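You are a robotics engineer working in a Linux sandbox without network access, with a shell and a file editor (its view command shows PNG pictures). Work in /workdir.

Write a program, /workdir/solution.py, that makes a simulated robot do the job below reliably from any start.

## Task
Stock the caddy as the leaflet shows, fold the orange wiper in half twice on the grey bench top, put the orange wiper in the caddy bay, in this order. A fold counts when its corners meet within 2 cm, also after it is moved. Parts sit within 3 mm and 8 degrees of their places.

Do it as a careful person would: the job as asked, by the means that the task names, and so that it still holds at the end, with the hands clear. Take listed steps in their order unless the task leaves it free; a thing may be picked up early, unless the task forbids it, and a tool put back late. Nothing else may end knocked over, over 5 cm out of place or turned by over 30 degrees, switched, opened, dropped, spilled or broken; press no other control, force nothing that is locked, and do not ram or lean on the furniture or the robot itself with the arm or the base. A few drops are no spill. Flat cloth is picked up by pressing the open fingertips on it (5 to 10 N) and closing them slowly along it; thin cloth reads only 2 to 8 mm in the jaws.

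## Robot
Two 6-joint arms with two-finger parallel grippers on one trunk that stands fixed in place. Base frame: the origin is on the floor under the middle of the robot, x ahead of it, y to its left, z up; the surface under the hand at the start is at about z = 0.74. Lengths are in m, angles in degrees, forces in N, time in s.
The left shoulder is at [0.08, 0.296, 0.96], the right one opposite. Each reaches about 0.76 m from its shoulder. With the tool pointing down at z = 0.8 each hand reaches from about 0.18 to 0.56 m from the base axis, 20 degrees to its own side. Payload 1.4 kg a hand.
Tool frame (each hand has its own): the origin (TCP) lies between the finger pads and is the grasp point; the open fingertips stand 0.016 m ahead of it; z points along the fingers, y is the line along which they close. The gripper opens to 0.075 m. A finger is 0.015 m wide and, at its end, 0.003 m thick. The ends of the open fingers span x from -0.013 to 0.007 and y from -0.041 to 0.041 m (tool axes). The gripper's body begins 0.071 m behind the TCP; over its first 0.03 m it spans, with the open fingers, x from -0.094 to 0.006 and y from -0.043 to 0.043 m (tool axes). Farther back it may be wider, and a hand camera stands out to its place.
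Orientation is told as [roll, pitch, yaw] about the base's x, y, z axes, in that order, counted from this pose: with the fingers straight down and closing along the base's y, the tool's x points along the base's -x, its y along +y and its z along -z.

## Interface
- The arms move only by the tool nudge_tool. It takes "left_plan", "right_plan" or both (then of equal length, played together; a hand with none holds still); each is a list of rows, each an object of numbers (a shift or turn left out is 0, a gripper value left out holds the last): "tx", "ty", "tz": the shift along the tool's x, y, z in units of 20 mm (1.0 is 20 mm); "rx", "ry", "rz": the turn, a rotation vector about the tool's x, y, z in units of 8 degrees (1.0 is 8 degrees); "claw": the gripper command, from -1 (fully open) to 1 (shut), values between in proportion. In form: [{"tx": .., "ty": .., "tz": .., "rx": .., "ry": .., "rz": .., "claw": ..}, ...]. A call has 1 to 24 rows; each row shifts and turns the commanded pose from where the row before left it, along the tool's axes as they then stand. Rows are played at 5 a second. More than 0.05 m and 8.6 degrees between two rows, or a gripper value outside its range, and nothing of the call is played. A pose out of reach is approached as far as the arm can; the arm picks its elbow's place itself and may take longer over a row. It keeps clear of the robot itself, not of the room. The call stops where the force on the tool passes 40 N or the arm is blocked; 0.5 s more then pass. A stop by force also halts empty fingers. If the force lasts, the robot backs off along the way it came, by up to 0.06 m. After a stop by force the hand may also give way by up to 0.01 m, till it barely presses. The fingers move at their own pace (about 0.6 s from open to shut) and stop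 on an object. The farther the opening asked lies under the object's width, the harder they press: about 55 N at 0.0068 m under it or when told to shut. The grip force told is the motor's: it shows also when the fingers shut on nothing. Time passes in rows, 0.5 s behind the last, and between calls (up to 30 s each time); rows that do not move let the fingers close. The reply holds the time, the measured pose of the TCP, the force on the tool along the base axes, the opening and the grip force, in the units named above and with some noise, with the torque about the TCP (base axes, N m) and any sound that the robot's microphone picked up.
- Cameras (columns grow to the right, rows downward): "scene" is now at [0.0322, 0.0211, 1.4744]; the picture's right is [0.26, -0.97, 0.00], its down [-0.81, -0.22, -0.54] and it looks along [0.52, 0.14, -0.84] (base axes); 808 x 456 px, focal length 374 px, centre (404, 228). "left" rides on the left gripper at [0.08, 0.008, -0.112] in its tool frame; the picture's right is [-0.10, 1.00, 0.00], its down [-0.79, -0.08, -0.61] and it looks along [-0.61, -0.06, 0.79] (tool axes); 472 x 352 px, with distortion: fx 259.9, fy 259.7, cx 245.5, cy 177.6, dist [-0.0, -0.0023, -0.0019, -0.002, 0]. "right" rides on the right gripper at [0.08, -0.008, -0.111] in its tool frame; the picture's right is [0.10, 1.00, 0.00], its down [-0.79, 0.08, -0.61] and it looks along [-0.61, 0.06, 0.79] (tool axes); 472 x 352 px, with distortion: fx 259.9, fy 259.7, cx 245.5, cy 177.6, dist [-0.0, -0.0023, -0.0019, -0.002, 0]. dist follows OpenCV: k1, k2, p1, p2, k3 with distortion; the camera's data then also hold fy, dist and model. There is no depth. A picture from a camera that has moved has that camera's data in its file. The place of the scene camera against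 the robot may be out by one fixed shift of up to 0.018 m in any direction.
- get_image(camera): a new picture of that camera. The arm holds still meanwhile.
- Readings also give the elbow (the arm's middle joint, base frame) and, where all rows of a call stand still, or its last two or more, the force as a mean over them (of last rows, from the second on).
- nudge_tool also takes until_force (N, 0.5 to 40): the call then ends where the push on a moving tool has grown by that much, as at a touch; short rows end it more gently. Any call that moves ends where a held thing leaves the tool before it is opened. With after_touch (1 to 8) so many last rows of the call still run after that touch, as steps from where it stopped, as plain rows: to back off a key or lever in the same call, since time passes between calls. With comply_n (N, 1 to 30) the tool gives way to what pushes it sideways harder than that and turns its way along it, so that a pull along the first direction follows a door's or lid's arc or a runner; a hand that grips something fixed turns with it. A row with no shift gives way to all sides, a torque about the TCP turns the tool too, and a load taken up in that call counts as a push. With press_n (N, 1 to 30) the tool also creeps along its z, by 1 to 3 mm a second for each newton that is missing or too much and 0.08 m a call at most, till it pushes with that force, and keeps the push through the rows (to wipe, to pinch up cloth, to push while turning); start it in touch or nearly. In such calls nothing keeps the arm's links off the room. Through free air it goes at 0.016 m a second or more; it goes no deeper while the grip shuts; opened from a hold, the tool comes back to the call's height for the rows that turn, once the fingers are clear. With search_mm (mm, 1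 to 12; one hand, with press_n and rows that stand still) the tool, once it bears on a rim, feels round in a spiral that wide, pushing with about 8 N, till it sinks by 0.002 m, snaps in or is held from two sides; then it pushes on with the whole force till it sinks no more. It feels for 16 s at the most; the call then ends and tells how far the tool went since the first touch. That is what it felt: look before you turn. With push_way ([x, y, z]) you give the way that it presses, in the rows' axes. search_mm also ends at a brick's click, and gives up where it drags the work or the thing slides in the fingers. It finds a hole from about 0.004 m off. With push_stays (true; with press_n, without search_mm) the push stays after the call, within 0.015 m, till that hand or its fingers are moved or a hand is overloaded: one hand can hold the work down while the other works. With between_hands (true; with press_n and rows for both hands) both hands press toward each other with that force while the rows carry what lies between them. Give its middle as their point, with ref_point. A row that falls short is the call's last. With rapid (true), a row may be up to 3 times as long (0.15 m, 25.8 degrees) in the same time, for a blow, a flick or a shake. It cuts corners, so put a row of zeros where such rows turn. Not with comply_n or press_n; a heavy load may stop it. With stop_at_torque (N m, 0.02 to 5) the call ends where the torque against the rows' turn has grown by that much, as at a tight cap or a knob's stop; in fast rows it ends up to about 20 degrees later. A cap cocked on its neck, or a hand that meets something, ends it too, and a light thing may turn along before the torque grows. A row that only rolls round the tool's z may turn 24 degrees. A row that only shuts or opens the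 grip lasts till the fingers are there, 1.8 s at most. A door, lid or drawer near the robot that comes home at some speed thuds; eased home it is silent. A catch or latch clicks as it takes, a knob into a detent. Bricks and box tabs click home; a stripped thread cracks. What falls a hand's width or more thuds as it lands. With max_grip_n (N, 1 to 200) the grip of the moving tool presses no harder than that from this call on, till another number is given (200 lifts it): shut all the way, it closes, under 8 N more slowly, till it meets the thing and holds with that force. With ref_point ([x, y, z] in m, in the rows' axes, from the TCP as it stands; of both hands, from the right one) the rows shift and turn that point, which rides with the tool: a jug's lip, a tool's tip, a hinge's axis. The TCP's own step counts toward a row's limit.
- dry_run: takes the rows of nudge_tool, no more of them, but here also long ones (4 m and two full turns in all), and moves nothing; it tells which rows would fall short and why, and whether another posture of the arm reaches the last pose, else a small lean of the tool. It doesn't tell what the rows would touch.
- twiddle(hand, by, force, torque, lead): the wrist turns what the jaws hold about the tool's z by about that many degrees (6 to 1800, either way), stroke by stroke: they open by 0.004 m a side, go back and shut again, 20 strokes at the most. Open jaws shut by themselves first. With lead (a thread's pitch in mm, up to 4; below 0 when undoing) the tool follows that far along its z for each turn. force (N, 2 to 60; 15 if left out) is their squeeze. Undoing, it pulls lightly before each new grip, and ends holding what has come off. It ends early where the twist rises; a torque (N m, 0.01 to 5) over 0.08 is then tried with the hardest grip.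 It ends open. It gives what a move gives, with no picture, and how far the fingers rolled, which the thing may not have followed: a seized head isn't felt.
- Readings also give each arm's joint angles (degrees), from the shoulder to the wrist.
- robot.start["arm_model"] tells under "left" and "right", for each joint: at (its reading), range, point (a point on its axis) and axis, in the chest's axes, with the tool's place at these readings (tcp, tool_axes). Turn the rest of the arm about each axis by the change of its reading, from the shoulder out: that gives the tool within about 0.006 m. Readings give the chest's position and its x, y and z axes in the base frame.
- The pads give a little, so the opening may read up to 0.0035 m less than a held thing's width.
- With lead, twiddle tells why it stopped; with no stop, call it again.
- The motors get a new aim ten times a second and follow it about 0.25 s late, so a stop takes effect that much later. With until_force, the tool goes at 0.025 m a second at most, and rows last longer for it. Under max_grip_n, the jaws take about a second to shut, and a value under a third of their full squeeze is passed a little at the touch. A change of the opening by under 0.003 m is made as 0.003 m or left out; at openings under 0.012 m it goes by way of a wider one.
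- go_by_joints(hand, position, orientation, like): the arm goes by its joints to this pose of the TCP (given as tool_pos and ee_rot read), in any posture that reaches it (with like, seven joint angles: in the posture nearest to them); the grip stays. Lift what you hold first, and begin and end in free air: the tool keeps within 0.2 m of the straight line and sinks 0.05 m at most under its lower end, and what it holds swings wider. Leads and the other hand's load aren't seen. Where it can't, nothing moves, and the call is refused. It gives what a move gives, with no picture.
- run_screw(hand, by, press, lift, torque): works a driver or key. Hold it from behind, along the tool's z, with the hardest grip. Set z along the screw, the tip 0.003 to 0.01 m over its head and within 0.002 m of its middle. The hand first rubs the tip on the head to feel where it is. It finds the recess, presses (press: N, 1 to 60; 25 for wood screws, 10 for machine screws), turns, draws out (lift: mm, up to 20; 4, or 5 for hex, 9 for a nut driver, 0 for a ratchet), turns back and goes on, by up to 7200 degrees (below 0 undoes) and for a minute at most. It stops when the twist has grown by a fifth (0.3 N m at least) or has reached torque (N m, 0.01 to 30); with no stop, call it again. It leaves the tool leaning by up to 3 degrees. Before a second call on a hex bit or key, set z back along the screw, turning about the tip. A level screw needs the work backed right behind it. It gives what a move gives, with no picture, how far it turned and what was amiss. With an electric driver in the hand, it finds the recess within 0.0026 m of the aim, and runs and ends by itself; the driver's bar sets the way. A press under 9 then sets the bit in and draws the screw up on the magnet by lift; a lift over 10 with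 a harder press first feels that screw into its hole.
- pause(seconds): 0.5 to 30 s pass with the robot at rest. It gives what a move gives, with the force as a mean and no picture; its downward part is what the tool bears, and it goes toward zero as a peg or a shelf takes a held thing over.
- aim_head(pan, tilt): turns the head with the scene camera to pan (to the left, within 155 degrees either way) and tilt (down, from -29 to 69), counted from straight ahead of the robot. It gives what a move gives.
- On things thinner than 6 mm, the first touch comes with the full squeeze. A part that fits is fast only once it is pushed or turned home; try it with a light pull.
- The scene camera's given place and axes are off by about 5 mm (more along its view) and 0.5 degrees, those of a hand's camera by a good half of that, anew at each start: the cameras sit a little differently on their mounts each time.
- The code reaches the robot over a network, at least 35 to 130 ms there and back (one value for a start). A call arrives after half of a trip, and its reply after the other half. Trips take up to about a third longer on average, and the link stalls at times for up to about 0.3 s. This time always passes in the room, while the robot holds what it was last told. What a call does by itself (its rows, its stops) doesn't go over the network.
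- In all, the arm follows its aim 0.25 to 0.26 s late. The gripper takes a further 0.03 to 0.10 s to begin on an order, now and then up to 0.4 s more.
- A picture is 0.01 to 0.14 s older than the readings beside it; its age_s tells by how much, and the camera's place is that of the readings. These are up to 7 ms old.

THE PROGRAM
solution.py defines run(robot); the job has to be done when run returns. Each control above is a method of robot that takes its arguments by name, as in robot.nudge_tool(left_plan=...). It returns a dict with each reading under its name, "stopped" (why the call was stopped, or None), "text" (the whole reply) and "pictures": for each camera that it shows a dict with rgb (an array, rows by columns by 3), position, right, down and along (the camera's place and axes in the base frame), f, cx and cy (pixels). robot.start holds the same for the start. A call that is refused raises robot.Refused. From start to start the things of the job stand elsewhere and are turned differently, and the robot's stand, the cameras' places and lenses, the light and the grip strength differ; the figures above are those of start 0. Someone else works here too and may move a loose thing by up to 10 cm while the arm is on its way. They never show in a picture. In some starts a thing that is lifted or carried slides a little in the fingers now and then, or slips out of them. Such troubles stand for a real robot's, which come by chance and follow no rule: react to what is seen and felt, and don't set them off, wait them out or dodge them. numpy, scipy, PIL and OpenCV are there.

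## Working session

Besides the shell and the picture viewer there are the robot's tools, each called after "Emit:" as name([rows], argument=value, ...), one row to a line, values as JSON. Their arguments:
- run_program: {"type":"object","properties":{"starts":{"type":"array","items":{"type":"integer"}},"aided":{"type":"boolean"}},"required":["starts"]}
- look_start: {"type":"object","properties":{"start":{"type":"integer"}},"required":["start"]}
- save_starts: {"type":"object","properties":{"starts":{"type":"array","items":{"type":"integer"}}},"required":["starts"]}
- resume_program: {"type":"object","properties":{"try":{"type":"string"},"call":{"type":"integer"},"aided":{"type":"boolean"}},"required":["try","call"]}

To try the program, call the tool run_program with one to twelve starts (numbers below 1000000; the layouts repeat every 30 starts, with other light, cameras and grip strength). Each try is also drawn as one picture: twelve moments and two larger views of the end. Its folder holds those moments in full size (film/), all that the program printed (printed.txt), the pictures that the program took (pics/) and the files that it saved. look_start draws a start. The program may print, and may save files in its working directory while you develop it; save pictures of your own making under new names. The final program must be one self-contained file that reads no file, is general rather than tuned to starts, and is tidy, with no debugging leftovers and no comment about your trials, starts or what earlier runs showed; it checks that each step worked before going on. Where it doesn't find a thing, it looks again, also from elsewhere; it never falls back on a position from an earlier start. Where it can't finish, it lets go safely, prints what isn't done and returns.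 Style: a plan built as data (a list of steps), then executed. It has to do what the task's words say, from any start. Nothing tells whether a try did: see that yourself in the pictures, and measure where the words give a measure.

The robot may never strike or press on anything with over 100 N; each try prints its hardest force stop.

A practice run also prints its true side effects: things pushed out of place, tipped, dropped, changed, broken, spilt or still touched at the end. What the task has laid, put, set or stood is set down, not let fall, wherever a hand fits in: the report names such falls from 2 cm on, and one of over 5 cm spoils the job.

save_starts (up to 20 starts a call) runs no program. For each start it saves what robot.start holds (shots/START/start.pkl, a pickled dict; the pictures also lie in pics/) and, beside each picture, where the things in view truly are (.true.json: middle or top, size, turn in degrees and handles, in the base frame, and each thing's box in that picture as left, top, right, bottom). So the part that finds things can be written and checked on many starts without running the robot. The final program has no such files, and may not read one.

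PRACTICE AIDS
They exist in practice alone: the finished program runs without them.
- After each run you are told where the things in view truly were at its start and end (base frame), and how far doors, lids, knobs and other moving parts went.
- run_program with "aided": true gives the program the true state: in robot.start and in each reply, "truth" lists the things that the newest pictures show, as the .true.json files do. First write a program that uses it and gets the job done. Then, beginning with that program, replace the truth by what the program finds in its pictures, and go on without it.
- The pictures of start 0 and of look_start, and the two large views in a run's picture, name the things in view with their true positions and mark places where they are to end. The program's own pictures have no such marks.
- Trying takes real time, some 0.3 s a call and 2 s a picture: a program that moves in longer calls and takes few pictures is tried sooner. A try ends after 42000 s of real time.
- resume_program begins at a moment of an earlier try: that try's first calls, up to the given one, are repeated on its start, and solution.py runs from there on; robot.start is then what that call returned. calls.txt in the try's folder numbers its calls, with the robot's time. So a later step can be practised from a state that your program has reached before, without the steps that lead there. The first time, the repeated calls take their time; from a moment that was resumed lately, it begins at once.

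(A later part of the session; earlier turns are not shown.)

```bash
cd /workdir/dev; C=150 ./L.sh 1 'SHIFTS|STACK|PEEK|closed \[0'; python3 f2.py 144
```

```text
== 144_start0
c5 SHIFTS {'left': ([25., -1.]), 'right': ([28., -3.])}
c14 closed [0.002, 0.002]
c24 SHIFTS {'left': ([ 40., -33.]), 'right': ([43., 1.])}
c34 closed [0.002, 0.002]
c44 SHIFTS {'left': ([ 25., -28.]), 'right': ([57., 15.])}
c53 closed [0.0043, 0.0025]
c63 SHIFTS {'left': ([ 4., -25.]), 'right': ([98., 43.])}
 if 'a' in what: align_plies(rig,room,o); park(rig,room); o=survey(rig,'align'); dbg('RESULT align',lies_halved(room,o))
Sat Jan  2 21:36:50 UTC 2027
```

```bash
cd /workdir/dev; sed -i 's/L=sorted(r\[:2\],key=lambda k:c\[k,2\]); R=sorted(r\[2:\],key=lambda k:-c\[k,2\])/L=sorted(r[:2],key=lambda k:c[k,0]); R=sorted(r[2:],key=lambda k:-c[k,0])/' e1.py; sed -i 's/_D.tops=\[L\[1\],R\[0\]\]/_D.tops=[L[1],R[0]]; dbg("IDS",_D.ids)/' e1.py; ./B.sh e1.py '("afts",0.03,0.038)' 0 && echo ok
```

```text
ok
```

Emit:
resume_program(try="137_start0", call=99, aided=true)

```text
start 0: the program ran to its end; ended at 360 s after 115 calls; force stops 0; side effects: none; picture: runs/145_start0/film.png
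truly, at the start (base frame, m): spirit bottle middle [0.304, 0.44, 0.778], turned 89.0 degrees; grease pot middle [0.709, 0.355, 0.764], turned -65.0 degrees; polish bottle middle [0.298, 0.344, 0.774], turned 88.0 degrees; swab tube middle [0.407, 0.429, 0.78], turned 78.0 degrees; brass brush middle [0.587, 0.288, 0.781], turned -69.0 degrees; go gauge middle [0.465, 0.403, 0.773], turned -94.0 degrees; loupe middle [0.537, 0.34, 0.761], turned -34.0 degrees; no-go gauge middle [0.393, 0.343, 0.773], turned -64.0 degrees; bristle brush middle [0.352, 0.333, 0.781], turned -68.0 degrees; orange wiper middle [0.424, -0.151, 0.764], its own corners [[0.425, -0.152, 0.741], [0.429, -0.251, 0.747], [0.478, -0.137, 0.753], [0.371, -0.069, 0.741]], 18% lying open; grey bench top top [0.598, -0.06, 0.74], turned -90.0 degrees; caddy bay top [0.398, 0.155, 0.744], turned -90.0 degrees; care caddy middle [0.448, 0.155, 0.752], turned -90.0 degrees
truly, at the end (base frame, m): oil bottle middle [0.612, 0.344, 0.784], turned -157.0 degrees; spirit bottle middle [0.304, 0.44, 0.778], turned 89.0 degrees; grease pot middle [0.709, 0.355, 0.764], turned -65.0 degrees; polish bottle middle [0.298, 0.344, 0.774], turned 88.0 degrees; swab tube middle [0.407, 0.429, 0.78], turned 78.0 degrees; brass brush middle [0.587, 0.288, 0.781], turned -69.0 degrees; go gauge middle [0.465, 0.403, 0.773], turned -94.0 degrees; loupe middle [0.537, 0.34, 0.761], turned -34.0 degrees; no-go gauge middle [0.393, 0.343, 0.773], turned -64.0 degrees; bristle brush middle [0.352, 0.333, 0.781], turned -68.0 degrees; orange wiper middle [0.393, 0.153, 0.754], its own corners [[0.322, 0.21, 0.755], [0.361, 0.223, 0.748], [0.336, 0.228, 0.754], [0.329, 0.219, 0.754]], 24% lying open; grey bench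 top top [0.598, -0.06, 0.74], turned -90.0 degrees; caddy bay top [0.398, 0.155, 0.744], turned -90.0 degrees
```

```bash
cd /workdir/dev; C=150 ./L.sh 1 'IDS|SHIFTS|STACK|PEEK|closed \[0'; python3 f2.py 145
```

```text
== 145_start0
c2 IDS [np.int64(1), np.int64(2), np.int64(3), np.int64(0)]
c5 SHIFTS {'left': ([-25., 1.]), 'right': ([-28., 3.])}
c15 closed [0.0022, 0.003]
c25 SHIFTS {'left': ([-5., -1.]), 'right': ([-23., 11.])}
c34 closed [0.002, 0.002]
c42 SHIFTS {'left': ([-3., -3.]), 'right': ([-6., -5.])}
c44 RESULT align True
c55 closed [0.0022]
c69 RESULT fold2 True
c70 STACK tidy (4,5,0) (0,-4,6) (-8,-26,6) all 34
c72 PEEK 23
c81 closed [0.002]
c88 STACK tidy (4,6,0) (-2,-6,3) (1,-4,5) all 14
c90 PEEK 26
c102 closed [0.0035]
c111 RESULT stow True
c112 STACK tidy (-25,5,6) (-32,-4,6) (-39,-13,7) all 42
c114 PEEK 35
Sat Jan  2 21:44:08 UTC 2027
145_start0 c69 down (-3,-4,1) (2,-23,33) (-7,-33,16) | end (-4,-5,0) (-4,-9,6) (-12,-31,6) | hang (10,11,-11) (8,8,22) (6,9,33) | laid (24,-6,-5) (-8,-7,0) (-15,-15,2) | stow (25,-5,-6) (-7,-9,0) (-14,-18,1)
```

```bash
cd /workdir/dev; python3 full.py 4 0.85 145:23,26,28,29,30,31,32,35; grep -E "wiper (closed|hanging|down|# stow|# tidy)" ../runs/145_start0/log.txt | tail -7 | cut -c1-150 | uniq
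```

```text
[189s c65 t277.0] wiper down [[0.284, -0.026, 0.76], [0.288, 0.003, 0.745], [0.291, 0.007, 0.744], [0.293, -0.016, 0.777]] 0.27 0.778 sides [0.022 0.0
[228s c81 t299.7] wiper closed [[0.277, -0.055, 0.757], [0.287, 0.003, 0.744], [0.291, 0.008, 0.744], [0.286, -0.005, 0.747]] 0.27 0.782 sides [0.052 
[262s c92 t320.4] wiper # tidy [[0.288, -0.001, 0.747], [0.287, 0.003, 0.742], [0.291, 0.009, 0.742], [0.285, -0.003, 0.745]] 0.26 0.768 sides [0.004 
[287s c102 t335.5] wiper closed [[0.288, -0.013, 0.748], [0.284, 0.003, 0.744], [0.288, 0.009, 0.744], [0.285, -0.008, 0.745]] 0.23 0.802 sides [0.007
[308s c105 t341.0] wiper hanging [[0.339, 0.225, 0.821], [0.343, 0.227, 0.777], [0.333, 0.216, 0.788], [0.341, 0.224, 0.81]] 0.12 0.934 sides [0.011 0
[319s c107 t344.2] wiper down [[0.322, 0.213, 0.756], [0.361, 0.222, 0.749], [0.337, 0.228, 0.754], [0.329, 0.221, 0.754]] 0.21 0.791 sides [0.011 0.0
[329s c111 t351.9] wiper # stow [[0.322, 0.21, 0.755], [0.361, 0.223, 0.748], [0.336, 0.228, 0.754], [0.329, 0.219, 0.754]] 0.24 0.773 sides [0.011 0.
```

View /workdir/view/v.png

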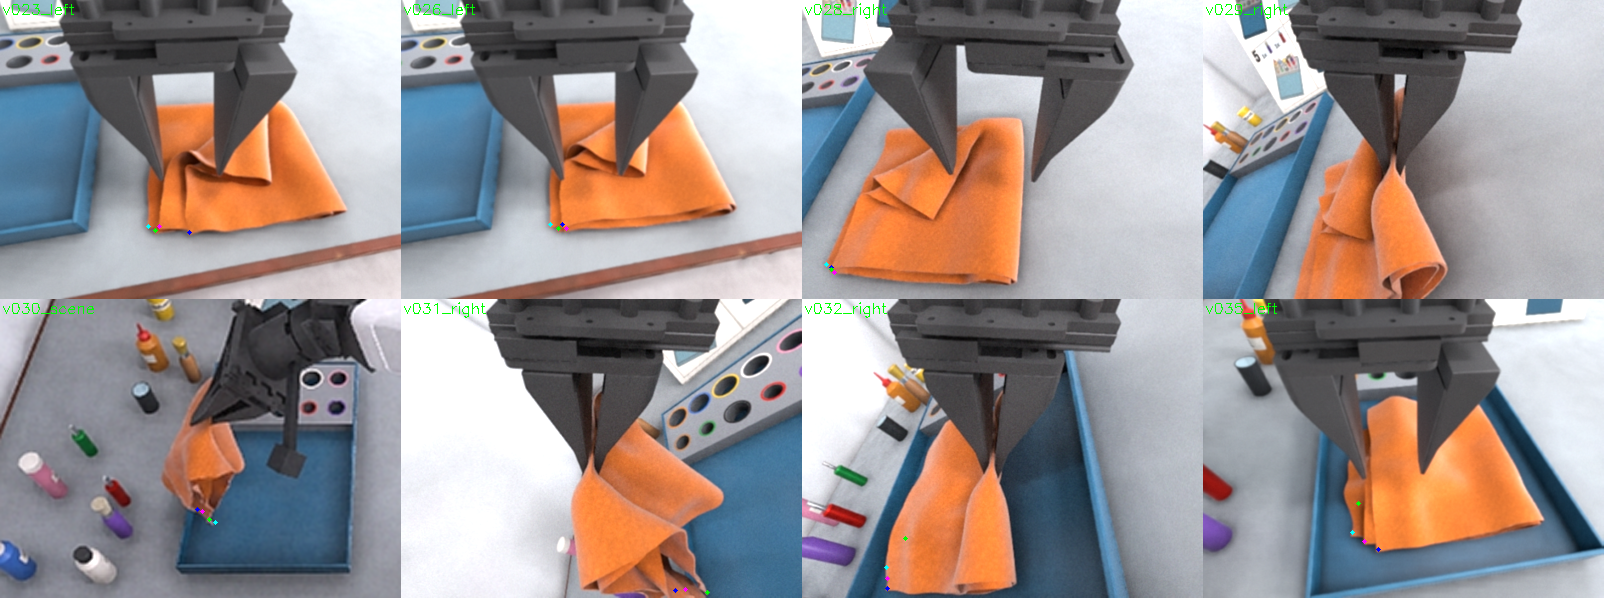

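```bash
cd /workdir/dev; wc -l src/*.py; ls; cat src/66_folding.py
```

```text
   107 src/00_head.py
   307 src/10_arm.py
   105 src/20_view.py
   148 src/25_things.py
   286 src/30_deck.py
   167 src/35_parts.py
   196 src/40_room.py
   212 src/45_survey.py
   309 src/50_stocking.py
   123 src/60_wiper.py
   201 src/62_handling.py
   203 src/64_spreading.py
   308 src/66_folding.py
  2672 total
B.sh
FF.sh
L.sh
RR.sh
S.sh
SS.sh
V.sh
a1.py
an1.py
an2.py
build.py
c1.py
c10.py
c11.py
c12.py
c12lib.py
c13.py
c14.py
c14lib.py
c15.py
c16.py
c17.py
c18.py
c19.py
c2.py
c20.py
c21.py
c22.py
c23.py
c24.py
c25.py
c26.py
c27.py
c28.py
c29.py
c3.py
c30.py
c31.py
c32.py
c33.py
c34.py
c35.py
c36.py
c37.py
c38.py
c39.py
c4.py
c40.py
c41.py
c42.py
c43.py
c43lib.py
c44.py
c45t.py
c46t.py
c47t.py
c48t.py
c49.py
c5.py
c50t.py
c51t.py
c52.py
c53.py
c54.py
c6.py
c7.py
c8.py
c8lib.py
c9.py
cal.pkl
calcache.pkl
cat136.pkl
chk.py
crop.py
cu.py
cur.py
cyc.py
d1.py
d2.py
dbg.py
e.py
e1.py
e2.py
e3.py
e4.py
e5.py
e6.py
empty.py
explore.py
f1.py
f2.py
f3.py
f4.py
f5.py
feat0.pkl
feat1.pkl
fit1.py
fit2.py
fit3.py
fit4.py
fit5.py
full.py
g1.py
g2.py
geo0.py
hand0.py
heaps.py
held136.pkl
hyp0.pkl
hyp1.pkl
k1.py
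k2.py
k3.py
k4.py
k5.py
keepD.pkl
kin.py
lib.py
loop.py
mix.py
mm.py
mock.py
mont.py
mv.py
old_62.py
old_62b.py
old_62e.py
old_64e.py
old_64f.py
old_64g.py
old_66.py
old_66_folding.py
old_66b.py
old_66c.py
old_66d.py
old_66e.py
old_66f.py
old_66g.py
old_66h.py
old_66i.py
old_66j.py
old_66k.py
old_66l.py
old_66m.py
old_66n.py
old_66o.py
old_66p.py
old_arm.py
old_fold1.py
old_fold2.py
old_handling.py
old_wiper.py
old_wiper2.py
old_wiper3.py
p1.py
p1fit.py
parts0.py
parts1.py
q1.py
q10.py
q11.py
q11a.txt
q2.py
q20.py
q21.py
q22.py
q3.py
q4.py
q5.py
q6.py
q7.py
q8.py
q9.py
r1.py
r10.py
r11.py
r12.py
r13.py
r14.py
r15.py
r2.py
r3.py
r4.py
r5.py
r6.py
r7.py
r8.py
r9.py
rooms.py
s1.py
s2.py
sc.py
src
sv.py
t1.py
t2.py
t_f.py
t_far.py
t_h.py
t_l.py
t_r.py
t_s.py
t_u.py
t_vp.py
tips0.py
trk.py
tu.py
zz.py
# ---------------------------------------------------------------- folding the wiper

HALF_SIDE = WIPER_SIDE / 2
TAUT, GATHER_DEPTH = 0.003, {1: 0.032, 2: 0.036, 4: 0.044}
# Stations of a held edge: how far it is inward of its place, and how high.
DRAWING = [(0.292, 0.303), (0.231, 0.256), (0.165, 0.216), (0.099, 0.161), (0.05, 0.099), (0.017, 0.047), (0, 0.008)]
TRAILING = [(0.215, 0.165), (0.19, 0.128), (0.15, 0.112), (0.11, 0.095), (0.07, 0.068), (0.03, 0.035), (0, 0.012)]
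INTO_BAY = [(0.1, 0.17), (0.1, 0.125), (0.085, 0.098), (0.06, 0.074), (0.03, 0.045), (0, 0.02)]
FLIPPING = [([(0.225, 0.045), (0.195, 0.078), (0.15, 0.098), (0.1, 0.09)], 15), ([(0.055, 0.06)], 30), ([(0.025, 0.04), (0.008, 0.026), (0, 0.014)], 45)]
END_GAP, SHORT, OUTWARD = 0.03, 0.038, 0.005
CORNER_OPENING = 0.036


@dataclass
class Hem:
    """An edge of the wiper with a corner for each hand. The cloth lies ahead of it, or behind it if it is mirrored."""

    corners: dict
    mirrored: bool = False

    @classmethod
    def near(cls, outline, heading=180):
        """The side of a four-sided outline that faces a heading."""
        return cls({hand: outline.frame[(outline.frame @ level(heading - 45 * side)).argmax()] for hand, side in SIDE.items()})

    @classmethod
    def running(cls, corner, heading, length, mirrored=False):
        return cls({"left": corner, "right": corner + length * level(heading)}, mirrored)

    @property
    def middle(self):
        return np.mean(list(self.corners.values()), 0)

    @property
    def length(self):
        return np.linalg.norm(self.corners["right"] - self.corners["left"])

    @property
    def along(self):
        return unit(self.corners["right"] - self.corners["left"])

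    @property
    def inward(self):
        return np.cross(UP, self.along) * (-1 if self.mirrored else 1)


def smooth_hem(outline, far, depth, within):
    """The near or far hem, if it has its full length and the cloth lies smooth for a depth behind it."""
    for left, right in permutations(outline.corners, 2):
        hem = Hem({"left": left.point, "right": right.point}, far)
        offsets = (outline.points[outline.sure] - hem.middle) @ np.c_[hem.along, hem.inward]
        along, inward = offsets[offsets[:, 1] < depth].T
        flaws = [abs(hem.length - WIPER_SIDE), left.blunt, right.blunt, np.abs(np.minimum(HALF_SIDE - np.abs(along), inward)).max()]
        if hem.along[1] < -0.75 and max(flaws) < 0.1: dbg('hem', far, np.round(flaws, 3), round(outline.area / WIPER_SIDE**2, 2))  #dbg
        if hem.along[1] < -0.75 and max(flaws) < within:
            return hem


def near_hem(outline, within=0.02):
    return smooth_hem(outline, False, 0.04, within)


def gather(edge, inward, facing, plies):
    """A pinch that takes all plies at a point of an edge: one fingertip pins them, the other sweeps along the bench."""
    opening = GATHER_DEPTH[plies] + 0.008
    place = at_height(edge + (opening / 2 - 0.008) * inward, BENCH_Z + 0.0005 + 0.0008 * plies)
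    return Pinch(place, inward, opening, inward * opening / 2, facing, rise=0.0024 * plies - 0.001, weight=4.5)


def edge_gathers(hem, hand, plies=1):
    inside = SIDE[hand] * hem.along
    return [gather(hem.corners[hand] + gap * inside, hem.inward, facing * inside, plies) for facing, gap in ((1, 0.006), (-1, 0.021))]


def middle_pleats(line, hand):
    """Pleats that raise the end of a line across the cloth."""
    inside = SIDE[hand] * line.along
    return [Pinch(line.corners[hand] + gap * inside, level(heading_of(line.inward) + turn), facing=facing * inside, cost=(turn / 10) ** 2)
            for facing, gap in ((1, 0.01), (-1, 0.024)) for turn in (0, -15, 15, -30, 30) if facing == SIDE[hand]]


def hem_holds(room, hem, pinches_at):
    """Holds for both hands at the ends of an edge, or None."""
    if hem is None or min(corner[0] for corner in hem.corners.values()) < room.front + 0.008:
        return None
    holds, cost = best_holds(room, {hand: pinches_at(hem, hand) for hand in SIDE})
    dbg('chosen', cost, holds and [(round(h.heading), h.lean) for h in holds.values()])  #dbg
    return holds if cost < 40 else None


def ends_on(outline, line):
    """A line across the cloth, with its ends on the outline."""
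    along, across = ((outline.points - line.middle) @ np.c_[line.along, line.inward]).T
    ends = {hand: along[(np.abs(across) < 0.015) & (side * along < 0)] for hand, side in SIDE.items()}
    return Hem({hand: line.middle + line.along * np.median(np.r_[each, 0]) for hand, each in ends.items()})


def middle_line(room, outline):
    """The line across the middle of the open cloth, measured from the hem that trailed, and the holds for its ends; or None."""
    hem = room.trailed is not None and smooth_hem(outline, room.trailed == 0, HALF_SIDE + 0.02, 0.023)
    if hem:
        middle = ends_on(outline, Hem({hand: corner + HALF_SIDE * hem.inward - 0.014 * level(0) for hand, corner in hem.corners.items()}))
        holds = hem_holds(room, middle, middle_pleats)
        return holds and (middle, holds)


def lies_flat(room, outline):
    """Whether the cloth lies open and square, where the hands can take it."""
    return bool(outline.area > 0.83 * WIPER_SIDE**2 and middle_line(room, outline))


def lies_halved(room, outline):
    return bool(outline.misfit(HALF_SIDE, WIPER_SIDE) < 0.022 and Hem.near(outline).length > 1.5 * HALF_SIDE)


def lies_quartered(room, outline):
    return outline.misfit(HALF_SIDE, HALF_SIDE) < 0.03


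def lies_in_bay(room, outline):
    offsets = carry(np.linalg.inv(room.caddy), outline.points) - BAY_MIDDLE
    return outline.misfit(HALF_SIDE, HALF_SIDE) < 0.025 and np.abs(offsets[:, :2]).max() < BAY_HALF + 0.008


def corner_offsets(outline, hem, corner, depth, within=0.025):
    """How far inward of a hem's expected corner its edge and, for a depth, its side show; None for what is hidden."""
    offsets = (outline.points[outline.sure] - hem.corners[corner]) @ np.c_[hem.inward, SIDE[corner] * hem.along]
    found = [None, None]
    for axis, last in enumerate((0.075, depth)):
        run = offsets[:, 1 - axis] - (found[0] or 0)
        near = (np.abs(offsets[:, axis]) < within) & (run > 0.006) & (run < last)
        if near.sum() > 10:
            found[axis] = np.median(offsets[near, axis])
    dbg('edge off', corner, found)  #dbg
    return found


def sight_edge(rig, edge, within=0.025, depth=0.045):
    """The edge with its corners where the hands' cameras show them."""
    corners = {}
    for hand, corner in edge.corners.items():
        across, along = corner_offsets(Outline(rig.look(hand), corner), edge, hand, depth, within)
        corners[hand] = corner + (across or 0) * edge.inward + (along or 0) * SIDE[hand] * edge.along
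    return replace(edge, corners=corners)


def take_hem(rig, room, hem, holds, sighted=True):
    """Take an edge, sighted again from close by; tells the holds and where each lies from its corner, along the edge and inward."""
    if holds is None:
        raise Trouble("the hands cannot take the wiper where it lies")
    hover_over(rig, room, holds, 0.04)
    seen = sight_edge(rig, hem) if sighted else hem
    holds = close_on(rig, {hand: hold.moved(pose_of(seen.corners[hand] - hem.corners[hand])) for hand, hold in holds.items()})
    offsets = {hand: (hold.pinch.at(0) - seen.corners[hand]) @ np.c_[seen.along, seen.inward] for hand, hold in holds.items()}
    return holds, {hand: offset - [SIDE[hand] * TAUT, 0] for hand, offset in offsets.items()}


def hinged(along):
    """The stiffness of hands that turn most easily about an edge."""
    return np.r_[6 - 5.5 * along[:2] ** 2, 3]


def tracks_over(place, offsets, stations):
    """Ways for both hands through stations: distances inward of their places on an edge, and heights."""
    return {hand: place.corners[hand] + offset @ [place.along, place.inward] + np.asarray(stations) @ [place.inward, UP] for hand, offset in offsets.items()}


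def axes_of(holds):
    return {hand: hold.axes for hand, hold in holds.items()}


def hang_and_lay(rig, room, hem, axes, offsets, place, stations):
    """Lift a held edge to the first station over a place and go through the others; tells the hands' axes for that place."""
    turn = turn_about_z(wrapped(heading_of(place.along) - heading_of(hem.along)))
    axes, tracks = {hand: turn[:3, :3] @ each for hand, each in axes.items()}, tracks_over(place, offsets, stations)
    carry_wiper(rig, room, {hand: track[0] for hand, track in tracks.items()}, axes, stiffness=hinged(unit(hem.along + place.along)))
    rig.look('scene'); FE('hanging')  #dbg
    lead_wiper(rig, room, {hand: track[1:] for hand, track in tracks.items()}, axes, stiffness=hinged(place.along))
    return axes


def open_along(rig, way, weight, opening=0.04, hands=SIDE):
    """Open the hands while they move along a way by half of their opening, and lift them."""
    [rig.look(hand) for hand in hands]; FE('down')  #dbg
    openings = line(0.003, opening, 8)
    rig.press({hand: [shifted(rig.arms[hand].pose, each / 2 * way) for each in openings] for hand in hands},
              dict.fromkeys(hands, [weight * (0.7 * way - UP)] * len(openings)), dict.fromkeys(hands, openings))
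    lift_off(rig, dict.fromkeys(hands, weight), 0.045)


def draw_back(rig, room, near, holds):
    """Hang the open cloth from its near hem and lay it out toward the robot."""
    place = Hem.running(working_corner(room) + [0.006, 0.015, 0], -92, WIPER_SIDE)
    holds, offsets = take_hem(rig, room, near, holds)
    axes = hang_and_lay(rig, room, near, axes_of(holds), offsets, place, DRAWING)
    ends = tracks_over(place, offsets, [0, BENCH_Z - WIPER_Z])
    touch_down(rig, {hand: at_tip(end, axes[hand]) for hand, end in ends.items()}, dict.fromkeys(SIDE, 3.0))
    open_along(rig, -place.inward, 3.0)
    room.trailed = 0


def fold_first(rig, room, outline):
    """Lift the cloth by its middle line until the halves hang, and lay them down with their corners toward the robot."""
    middle, holds = middle_line(room, outline)
    place = Hem.running(working_corner(room) + [0.15, -0.015, 0], -90, WIPER_SIDE, mirrored=True)
    holds, offsets = take_hem(rig, room, middle, holds, sighted=False)
    hang_and_lay(rig, room, middle, axes_of(holds), offsets, place, TRAILING)
    open_along(rig, -place.inward, 0.0)


def corner_pleats(hem, corners):
    """Pleats along a hem that take the top ply alone, near its corners."""
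    ways = {hand: SIDE[hand] * hem.along for hand in corners}
    return {hand: [Pinch(corner + 0.016 * hem.inward + (0.012 + CORNER_OPENING / 2) * ways[hand], ways[hand], CORNER_OPENING,
                         ways[hand] * CORNER_OPENING / 2, hem.inward, weight=6.0)] for hand, corner in corners.items()}


def move_corners(rig, room, holds, shifts):
    """Pinch up corners of the top ply, shift them, and smooth the pleats out again."""
    hover_over(rig, room, holds, 0.025)
    holds = {hand: hold.moved(pose_of(shifts[hand])) for hand, hold in pinch_up(rig, holds).items()}
    if holds:
        tracks = {hand: [hold.pinch.at(0) + 0.022 * UP - shifts[hand] / 2, hold.pinch.at(0) + 0.015 * UP] for hand, hold in holds.items()}
        lead_wiper(rig, room, tracks, axes_of(holds), step=0.012)
        weights, openings = dict.fromkeys(holds, 6.0), line(0.003, CORNER_OPENING + 0.004, 10)
        misses = touch_down(rig, {hand: hold.pose(0) for hand, hold in holds.items()}, weights)
        rig.press({hand: [shifted(hold.pose(0), misses[hand] - each / 2 * hold.pinch.way) for each in openings] for hand, hold in holds.items()},
                  {hand: [-3 * hold.pinch.way - weights[hand] * UP] * len(openings) for hand, hold in holds.items()},
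                  dict.fromkeys(holds, openings))
        lift_off(rig, weights, 0.035)


def align_plies(rig, room, outline):
    """Bring the top ply's corners onto the lower ply's."""
    hem = Hem.near(outline)
    views = choose_holds(room, corner_pleats(hem, hem.corners))
    for _ in range(5):
        hover_over(rig, room, views, 0.045)
        lower, top = ply_corners({hand: rig.look(hand) for hand in SIDE}, hem)
        shifts = {hand: at_height(lower[hand] - top[hand], 0) for hand in SIDE}
        dbg('SHIFTS', {hand: np.round(1e3 * shift[:2]) for hand, shift in shifts.items()})  #dbg
        worst = max(map(np.linalg.norm, shifts.values()))
        if worst < 0.008:
            return
        if worst > 0.08:
            break
        holds = choose_holds(room, corner_pleats(hem, {hand: at_height(corner, WIPER_Z) for hand, corner in top.items()}))
        move_corners(rig, room, holds, {hand: shift + 0.003 * hem.inward for hand, shift in shifts.items()})
    raise Trouble("the corners of the first fold do not meet")


def sight_corner(rig, hem, corner, within=0.025, depth=0.045):
    """The edge moved to where the right hand's camera shows one of its corners."""
    across, along = corner_offsets(Outline(rig.look("right"), hem.corners[corner]), hem, corner, depth, within)
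    shift = (across or 0) * hem.inward + (along or 0) * SIDE[corner] * hem.along
    return replace(hem, corners={each: point + shift for each, point in hem.corners.items()})


def take_right_edge(rig, room, outline, gap, plies):
    """Gather the cloth's right edge at a gap from its near corner; tells the hand's axes and the gap as it came about."""
    edge = Hem.near(outline, -90)
    pinch = gather(edge.corners["left"] + gap * edge.along, edge.inward, edge.along, plies)
    holds = choose_holds(room, {"right": [pinch]}, rig.arms["left"].balls)
    hover_over(rig, room, holds, 0.04)
    seen = sight_corner(rig, edge, "left")
    hold = close_on(rig, {"right": holds["right"].moved(pose_of(seen.middle - edge.middle))})["right"]
    return hold.axes, (hold.pinch.at(0) - seen.corners["left"]) @ edge.along


def rolled(axes, angle):
    """Axes of a hand that has turned about the edge that it holds, its back toward the right."""
    return Rotation.from_rotvec(angle * level(heading_of(axes[:, 1]) - 90), degrees=True).as_matrix() @ axes


def slip_off(rig, opening):
    """Open the right hand with its lower finger at rest, and draw it back, out from under the edge that it held."""
    rig.look('right'); FE('down')  #dbg
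    _, across, ahead = rig.arms["right"].pose[:3, :3].T
    rig.shift({"right": opening / 2 * across * np.sign(across[2])}, jaws={"right": opening}, rest=2)
    rig.shift({"right": -0.06 * ahead}, step=0.012)


def fold_second(rig, room, outline):
    """Take the doubled cloth's right end and bring it over onto the left one."""
    goal = Hem.near(outline, 90)
    axes, gap = take_right_edge(rig, room, outline, END_GAP, 2)
    for stations, roll in FLIPPING:
        track = goal.corners["right"] - (gap - OUTWARD) * goal.along + (np.array(stations) + [SHORT, 0]) @ [goal.inward, UP]
        lead_wiper(rig, room, {"right": track}, {"right": rolled(axes, -roll)}, stiffness=hinged(goal.along), step=0.02, rest=2)
        rig.look('scene'); W('flip')  #dbg
        if stations is not FLIPPING[-1][0]:
            goal = sight_corner(rig, goal, "right", 0.025, 0.03)
    rig.settle({"right": at_tip(track[-1], rig.arms["right"].pose[:3, :3])}, within=0.003, tries=1)
    dbg('aims', goal.corners["right"], track[-1], tips(rig))  #dbg
    slip_off(rig, 0.016)


def stow_wiper(rig, room, outline):
    """Hang the folded cloth from its second crease and lay it out in the bay, from left to right."""
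    edge = Hem.near(outline, -90)
    axes, gap = take_right_edge(rig, room, outline, edge.length / 2 - 0.01, 4)
    place = Hem.running(at_height(carry(room.caddy, BAY_MIDDLE + [-edge.length / 2, -0.045, 0]), BAY_Z), heading_of(room.caddy[:3, 0]), edge.length)
    axes = {"right": rolled(turn_about_z(heading_of(place.along) - heading_of(edge.along))[:3, :3] @ axes, 35)}
    track = place.corners["left"] + gap * place.along + np.array(INTO_BAY) @ [place.inward, UP]
    carry_wiper(rig, room, {"right": track[0]}, axes, stiffness=hinged(place.along))
    rig.look('scene'); rig.look('right'); FE('hanging')  #dbg
    lead_wiper(rig, room, {"right": track[1:]}, axes, stiffness=hinged(place.along), step=0.02)
    slip_off(rig, 0.04)
```

```bash
cd /workdir/dev; cat src/62_handling.py; cat loop.py; cat e1.py
```

```text
# ---------------------------------------------------------------- handling the wiper

PLEAT_OPENING = 0.040
SHUT = 0.0
# Openings of the jaws: empty, the least with a good hold, the most with one ply, the most with any cloth.
EMPTY, THINNEST, ONE_PLY, THICKEST = 0.0002, 0.0008, 0.0031, 0.018


@dataclass
class Pinch:
    """A grip on flat cloth: the place between the open fingertips and the way from the first to the second.

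    Fingertips that stand on the cloth draw its top ply into a pleat; on the bench astride a corner they
    gather all plies. The hand moves by drift while its fingers close. facing, if given,
    tells which way round the hand has to stand. The second fingertip stands higher than the first by rise.
    """

    place: np.ndarray
    way: np.ndarray
    opening: float = PLEAT_OPENING
    drift: np.ndarray = field(default_factory=lambda: np.zeros(3))
    facing: np.ndarray = None
    cost: float = 0.0
    rise: float = 0.0
    weight: float = 7.0

    def at(self, opening):
        return self.place + self.drift * max(1 - opening / self.opening, 0)

    def moved(self, motion):
        turn = motion[:3, :3]
        return replace(self, place=carry(motion, self.place), way=turn @ self.way, drift=turn @ self.drift,
                       facing=None if self.facing is None else turn @ self.facing)


@dataclass
class Hold:
    """A pinch and the hand's heading and lean for it."""

    pinch: Pinch
    heading: float
    lean: float
    cost: float = 0.0

    @property
    def axes(self):
        return tool_axes(self.heading, self.lean)

    def pose(self, opening=FULL_OPENING):
        roll = np.cross(self.pinch.way, UP) * self.pinch.rise / np.clip(opening + 0.003, 0.016, self.pinch.opening)
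        return at_tip(self.pinch.at(opening), Rotation.from_rotvec(roll).as_matrix() @ self.axes)

    def moved(self, motion):
        return replace(self, pinch=self.pinch.moved(motion), heading=self.heading + heading_of(motion[:3, 0]))


def tips(rig, hands=SIDE):
    return {hand: tip_of(rig.arms[hand].pose) for hand in hands}


def holds_for(room, hand, pinch):
    """The ways in which a hand can take a pinch, each with the arm's balls there."""
    holds = [Hold(replace(pinch, facing=level(heading)), heading, lean, pinch.cost + (lean / 25) ** 2)
             for heading in wrapped(heading_of(pinch.way) + np.array([-90, 90])) for lean in range(-20, 56, 5)
             if pinch.facing is None or pinch.facing @ level(heading) > -1e-6]
    poses = np.array([[hold.pose(), hold.pose(0), shifted(hold.pose(), 0.04 * UP)] for hold in holds])
    points, axes = poses[..., :3, 3], poses[..., :3, :3]
    fits = room.arms[hand].reaches(points, axes, 0.012, 5).all(1)
    twists = wrapped(heading_of(axes[..., 1]) - 90 - heading_of(points - arm_root(hand)))
    balls = [arm_balls(hand, points[:, k], axes[:, k], pinch.opening * (k != 1)) for k in range(poses.shape[1])]
    costs = crowding(np.min([room.clearance(each) for each in balls], 0), 0.015) + ((twists / 70) ** 4).max(1)
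    return [(replace(holds[k], cost=holds[k].cost + costs[k]), [(middles[k], radii) for middles, radii in balls])
            for k in np.flatnonzero(fits & (costs < 100))]


def best_holds(room, pinches, idle=None):
    """The cheapest holds, out of several pinches for each hand, that keep the arms apart; and their cost.

    idle holds the balls of an arm that stays where it is.
    """
    options = [[option for pinch in some for option in holds_for(room, hand, pinch)] for hand, some in pinches.items()]
    choices = [(sum(hold.cost for hold, _ in each), *zip(*each)) for each in product(*options)]
    best, least = None, 200
    for cost, holds, balls in sorted(choices, key=lambda choice: choice[0]):
        if cost < least:
            cost += crowding(min(map(balls_apart, balls[0], repeat(idle) if idle else balls[1])) - 0.012, 0.025)
        if cost < least:
            best, least = dict(zip(pinches, holds)), cost
    return best, least


def choose_holds(room, pinches, idle=None):
    holds, cost = best_holds(room, pinches, idle)
    if holds is None:
        raise Trouble("the hands cannot take the wiper where it lies")
    dbg('chosen', round(cost, 1), [(round(h.heading), h.lean, h.pinch.place[:2]) for h in holds.values()])  #dbg
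    return holds


def hover_over(rig, room, holds, height):
    travel(rig, room, {hand: shifted(hold.pose(), height * UP) for hand, hold in holds.items()},
           jaws={hand: hold.pinch.opening for hand, hold in holds.items()})


def touch_down(rig, poses, weights):
    """Bring fingertips straight down until they press with their weights; returns how far off they are."""
    rig.settle({hand: shifted(pose, 0.009 * UP) for hand, pose in poses.items()}, within=0.002, step=0.02)
    rig.press({hand: [shifted(pose, z * UP) for z in (0.006, 0.003, 0.001, 0, 0)] for hand, pose in poses.items()},
              {hand: [-share * weights[hand] * UP for share in (0, 0, 0, 0.5, 1)] for hand in poses})
    misses = {hand: tips(rig)[hand] - tip_of(pose) for hand, pose in poses.items()}
    dbg('touch', {hand: (np.round(1e3 * misses[hand], 1), rig.arms[hand].force) for hand in poses})  #dbg
    return {hand: np.clip(miss, (-0.01, -0.01, -0.004), (0.01, 0.01, 0.03)) for hand, miss in misses.items()}


def lift_off(rig, weights, height=0.025, opening=None):
    """Take the weights off the fingertips before they rise, so that they do not skid."""
    rises, shares = (0, 0, 0.003, 0.01, height), (0.6, 0.2, 0, 0, 0)
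    rig.press({hand: [shifted(rig.arms[hand].pose, rise * UP) for rise in rises] for hand in weights},
              {hand: [-share * weight * UP for share in shares] for hand, weight in weights.items()},
              None if opening is None else dict.fromkeys(weights, [opening] * len(rises)))


def pinch_up(rig, holds):
    """Press the fingertips on the cloth, close them along it and lift; returns the holds that caught it, as they came about."""
    weights = {hand: hold.pinch.weight for hand, hold in holds.items()}
    misses = touch_down(rig, {hand: hold.pose() for hand, hold in holds.items()}, weights)
    for until, push in ((0.014, 3.3), (SHUT, 1.6)):
        for _ in range(3):
            count = int(max(max(rig.arms[hand].opening for hand in holds) - until, 0) / 0.0036) + 1
            openings = {hand: line(rig.arms[hand].opening, until, count) for hand in holds}
            ways = {hand: [shifted(hold.pose(each), misses[hand]) if hold.pinch.drift.any() else hold.pose() for each in openings[hand]]
                    for hand, hold in holds.items()}
            forces = {hand: [push * unit(hold.pinch.drift) - weights[hand] * UP] * count for hand, hold in holds.items()}
            if not rig.press(ways, forces, openings):
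                break
    lift_off(rig, weights, opening=SHUT)
    [rig.look(hand) for hand in holds]; W('closed')  #dbg
    dbg('closed', [rig.arms[hand].opening for hand in holds])  #dbg
    return {hand: hold.moved(pose_of(at_height(misses[hand], 0))) for hand, hold in holds.items()
            if THINNEST <= rig.arms[hand].opening < THICKEST}


def close_on(rig, holds):
    caught = pinch_up(rig, holds)
    if len(caught) < len(holds):
        raise Trouble("the fingers did not catch the wiper")
    return caught


def lead_wiper(rig, room, tracks, ends, shares=None, step=0.025, **options):
    """Lead fingertips along equally long lists of points while the hands turn toward end axes."""
    wishes = {}
    for hand, track in tracks.items():
        start = rig.arms[hand].pose
        end = at_tip(track[-1], ends[hand])
        shares = line(0, 1, len(track)) if shares is None else shares
        wishes[hand] = [at_tip(point, turning(hand, start, end, share)) for point, share in zip(track, shares)]
    follow(rig, room, wishes, step=step, **options)
    if any(rig.arms[hand].opening < EMPTY for hand in tracks):
        raise Trouble("the wiper slipped out of the fingers")


def line(start, end, count):
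    return np.linspace(start, end, count + 1)[1:]


def carry_wiper(rig, room, tops, axes, **options):
    """Lift the held cloth and bring the fingertips to their tops, turning it on the way."""
    starts = tips(rig, tops)
    first, last = (np.mean(list(each.values()), 0) for each in (starts, tops))
    shares = line(0, 1, 10)
    late, early = np.clip(1.6 * shares - 0.6, 0, 1), np.minimum(2 * shares, 1)
    across, up = (late, early) if last[2] > first[2] + 0.05 else (shares, shares**3)
    middles = first + (last - first) * np.c_[across, across, up]
    tracks = {}
    for hand in tops:
        out, goal = starts[hand] - first, tops[hand] - last
        turns = heading_of(out) + wrapped(heading_of(goal) - heading_of(out)) * across
        spans = line(np.linalg.norm(out[:2]), np.linalg.norm(goal[:2]), len(shares))
        tracks[hand] = middles + level(turns) * spans[:, None] + shares[:, None] * goal[2] * UP
    lead_wiper(rig, room, tracks, axes, across, step=0.03, rest=3, **options)


def span_of(rig):
    return np.linalg.norm(np.subtract(*tips(rig).values()))


def park(rig, room, hands=SIDE):
    travel(rig, room, {hand: park_pose(hand) for hand in hands})


def let_go(rig, room, hands=SIDE):
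    """Bring held cloth down well within the bench's edge, open the hands and take them out of the way."""
    holding = {hand: tip for hand, tip in tips(rig, hands).items() if rig.arms[hand].opening < THICKEST and tip[2] > WIPER_Z + 0.035}
    with suppress(Trouble):
        if holding:
            inward = max(room.front + 0.15 - min(tip[0] for tip in holding.values()), 0) * level(0)
            tracks = {hand: [tip + inward / 2, *line(tip + inward, at_height(tip + inward, WIPER_Z + 0.02), 4)] for hand, tip in holding.items()}
            lead_wiper(rig, room, tracks, {hand: rig.arms[hand].pose[:3, :3] for hand in holding})
    rig.shift(dict.fromkeys(hands, 0.003 * UP), jaws=dict.fromkeys(hands, PLEAT_OPENING), rest=2)
    park(rig, room, hands)
def ply_corners(views,hem):
    c=W('plies'); out=[{},{}]
    for h in SIDE:
        t=min(_D.tops,key=lambda k:np.linalg.norm(c[k]-hem.corners[h])); l=min([k for k in range(4) if k not in _D.tops],key=lambda k:np.linalg.norm(c[k]-hem.corners[h]))
        out[0][h],out[1][h]=c[l],c[t]
    dbg_save('plies',hem=hem.corners,lower=out[0],top=out[1],views={h:v.n for h,v in views.items()})
    return out
def fold_first_(rig,room,o):
    _D.tops=list(np.argsort(W('flat')[:,0])[:2]); fold_first(rig,room,o)
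def peek(rig,room,tag,z):
    c=W(tag); p=at_height(np.median(c,0),z); h='left' if tag=='stow' else 'right'
    try:
        park(rig,room,[k for k in SIDE if k!=h])
        holds=choose_holds(room,{h:[Pinch(p+[0.016,-0.02,0.03],level(t-90),0.036,facing=level(t),cost=(t/20)**2) for t in (0,-30,30)]},rig.arms['right' if h=='left' else 'left'].balls)
        hover_over(rig,room,holds,0.012); v=rig.look(h); dbg_save('peek',tag=tag,view=v.n); dbg('PEEK',tag,v.n)
    except Trouble as e: dbg('no peek',e)
def roughly_halved(room,o): return bool(o.misfit(HALF_SIDE+0.015,WIPER_SIDE)<0.04 and Hem.near(o).length>1.5*HALF_SIDE)
STEPS=[('spread',spread_wiper,lies_flat),('fold1',fold_first_,roughly_halved),('align',align_plies,lies_halved),('fold2',fold_second,lies_quartered),('stow',stow_wiper,lies_in_bay)]
def cloth_loop(rig,room,index,until,steps=99,strict=False):
    o=survey(rig,'start')
    while _D.time<until and steps:
        name,do,check=STEPS[index]; steps-=1
        try:
            do(rig,room,o)
            if name in('fold2','stow'): peek(rig,room,name,BENCH_Z+0.008)
            park(rig,room); ok=True
        except Trouble as e:
            dbg('TROUBLE',name,e); let_go(rig,room); ok=False
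        o=survey(rig,name)
        if name in('fold1','align'): SE('')
        good=ok and bool(check(room,o))
        dbg('RESULT',room.goes[-1].replace(' ','') if name=='spread' else name,good)
        if strict and not good and name!='spread': return
        index=index+1 if good else index if not ok and index>2 and STEPS[index-1][2](room,o) else 0
        if index==len(STEPS):
            dbg('DONE'); index=0; room.goes.clear()
            if strict: return
def stack(tag):
    c=W(tag); dbg('STACK',tag,' '.join(f'({1e3*p[0]:.0f},{1e3*p[1]:.0f},{1e3*p[2]:.0f})' for p in (c[_D.ids]-c[_D.ids[0]])[1:]),'all',round(1e3*cdist(c,c).max())); return c[_D.ids]
def tidy(rig,room,z,rounds=2):
    for k in range(rounds+1):
        o=Outline(rig.look('scene')); hem=Hem.near(o); c=stack('tidy'); idle=rig.arms['right'].balls
        hover_over(rig,room,choose_holds(room,corner_pleats(hem,{'left':at_height(c[:3].mean(0),z)}),idle),0.045); v=rig.look('left'); dbg('PEEK',v.n); dbg_save('stack',view=v.n,c=c)
        shift=at_height(c[:3].mean(0)-c[3],0)
        if k==rounds or np.linalg.norm(shift)<0.006: break
        move_corners(rig,room,choose_holds(room,corner_pleats(hem,{'left':at_height(c[3],z)}),idle),{'left':shift}); park(rig,room,['left'])
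    park(rig,room)
def run(robot):
    global END_GAP,SHORT
    rig,caddy=dev_setup(robot,False); rig.look('scene'); room=dev_room(caddy,rig.arms)
    what,END_GAP,SHORT=ARGS
    o=survey(rig,'start'); c=W('start'); r=np.argsort(-c[:,1]); L=sorted(r[:2],key=lambda k:c[k,0]); R=sorted(r[2:],key=lambda k:-c[k,0]); _D.ids=L+R; _D.tops=[L[1],R[0]]; dbg("IDS",_D.ids)
    if 'a' in what: align_plies(rig,room,o); park(rig,room); o=survey(rig,'align'); dbg('RESULT align',lies_halved(room,o))
    if 'f' in what:
        fold_second(rig,room,o); park(rig,room); o=survey(rig,'fold2'); dbg('RESULT fold2',lies_quartered(room,o))
        tidy(rig,room,WIPER_Z+0.002,2*('t' in what)); o=survey(rig,'tidy')
    if 's' in what:
        stow_wiper(rig,room,o); park(rig,room); o=survey(rig,'stow'); dbg('RESULT stow',lies_in_bay(room,o)); tidy(rig,room,BAY_Z+0.004,0)
```

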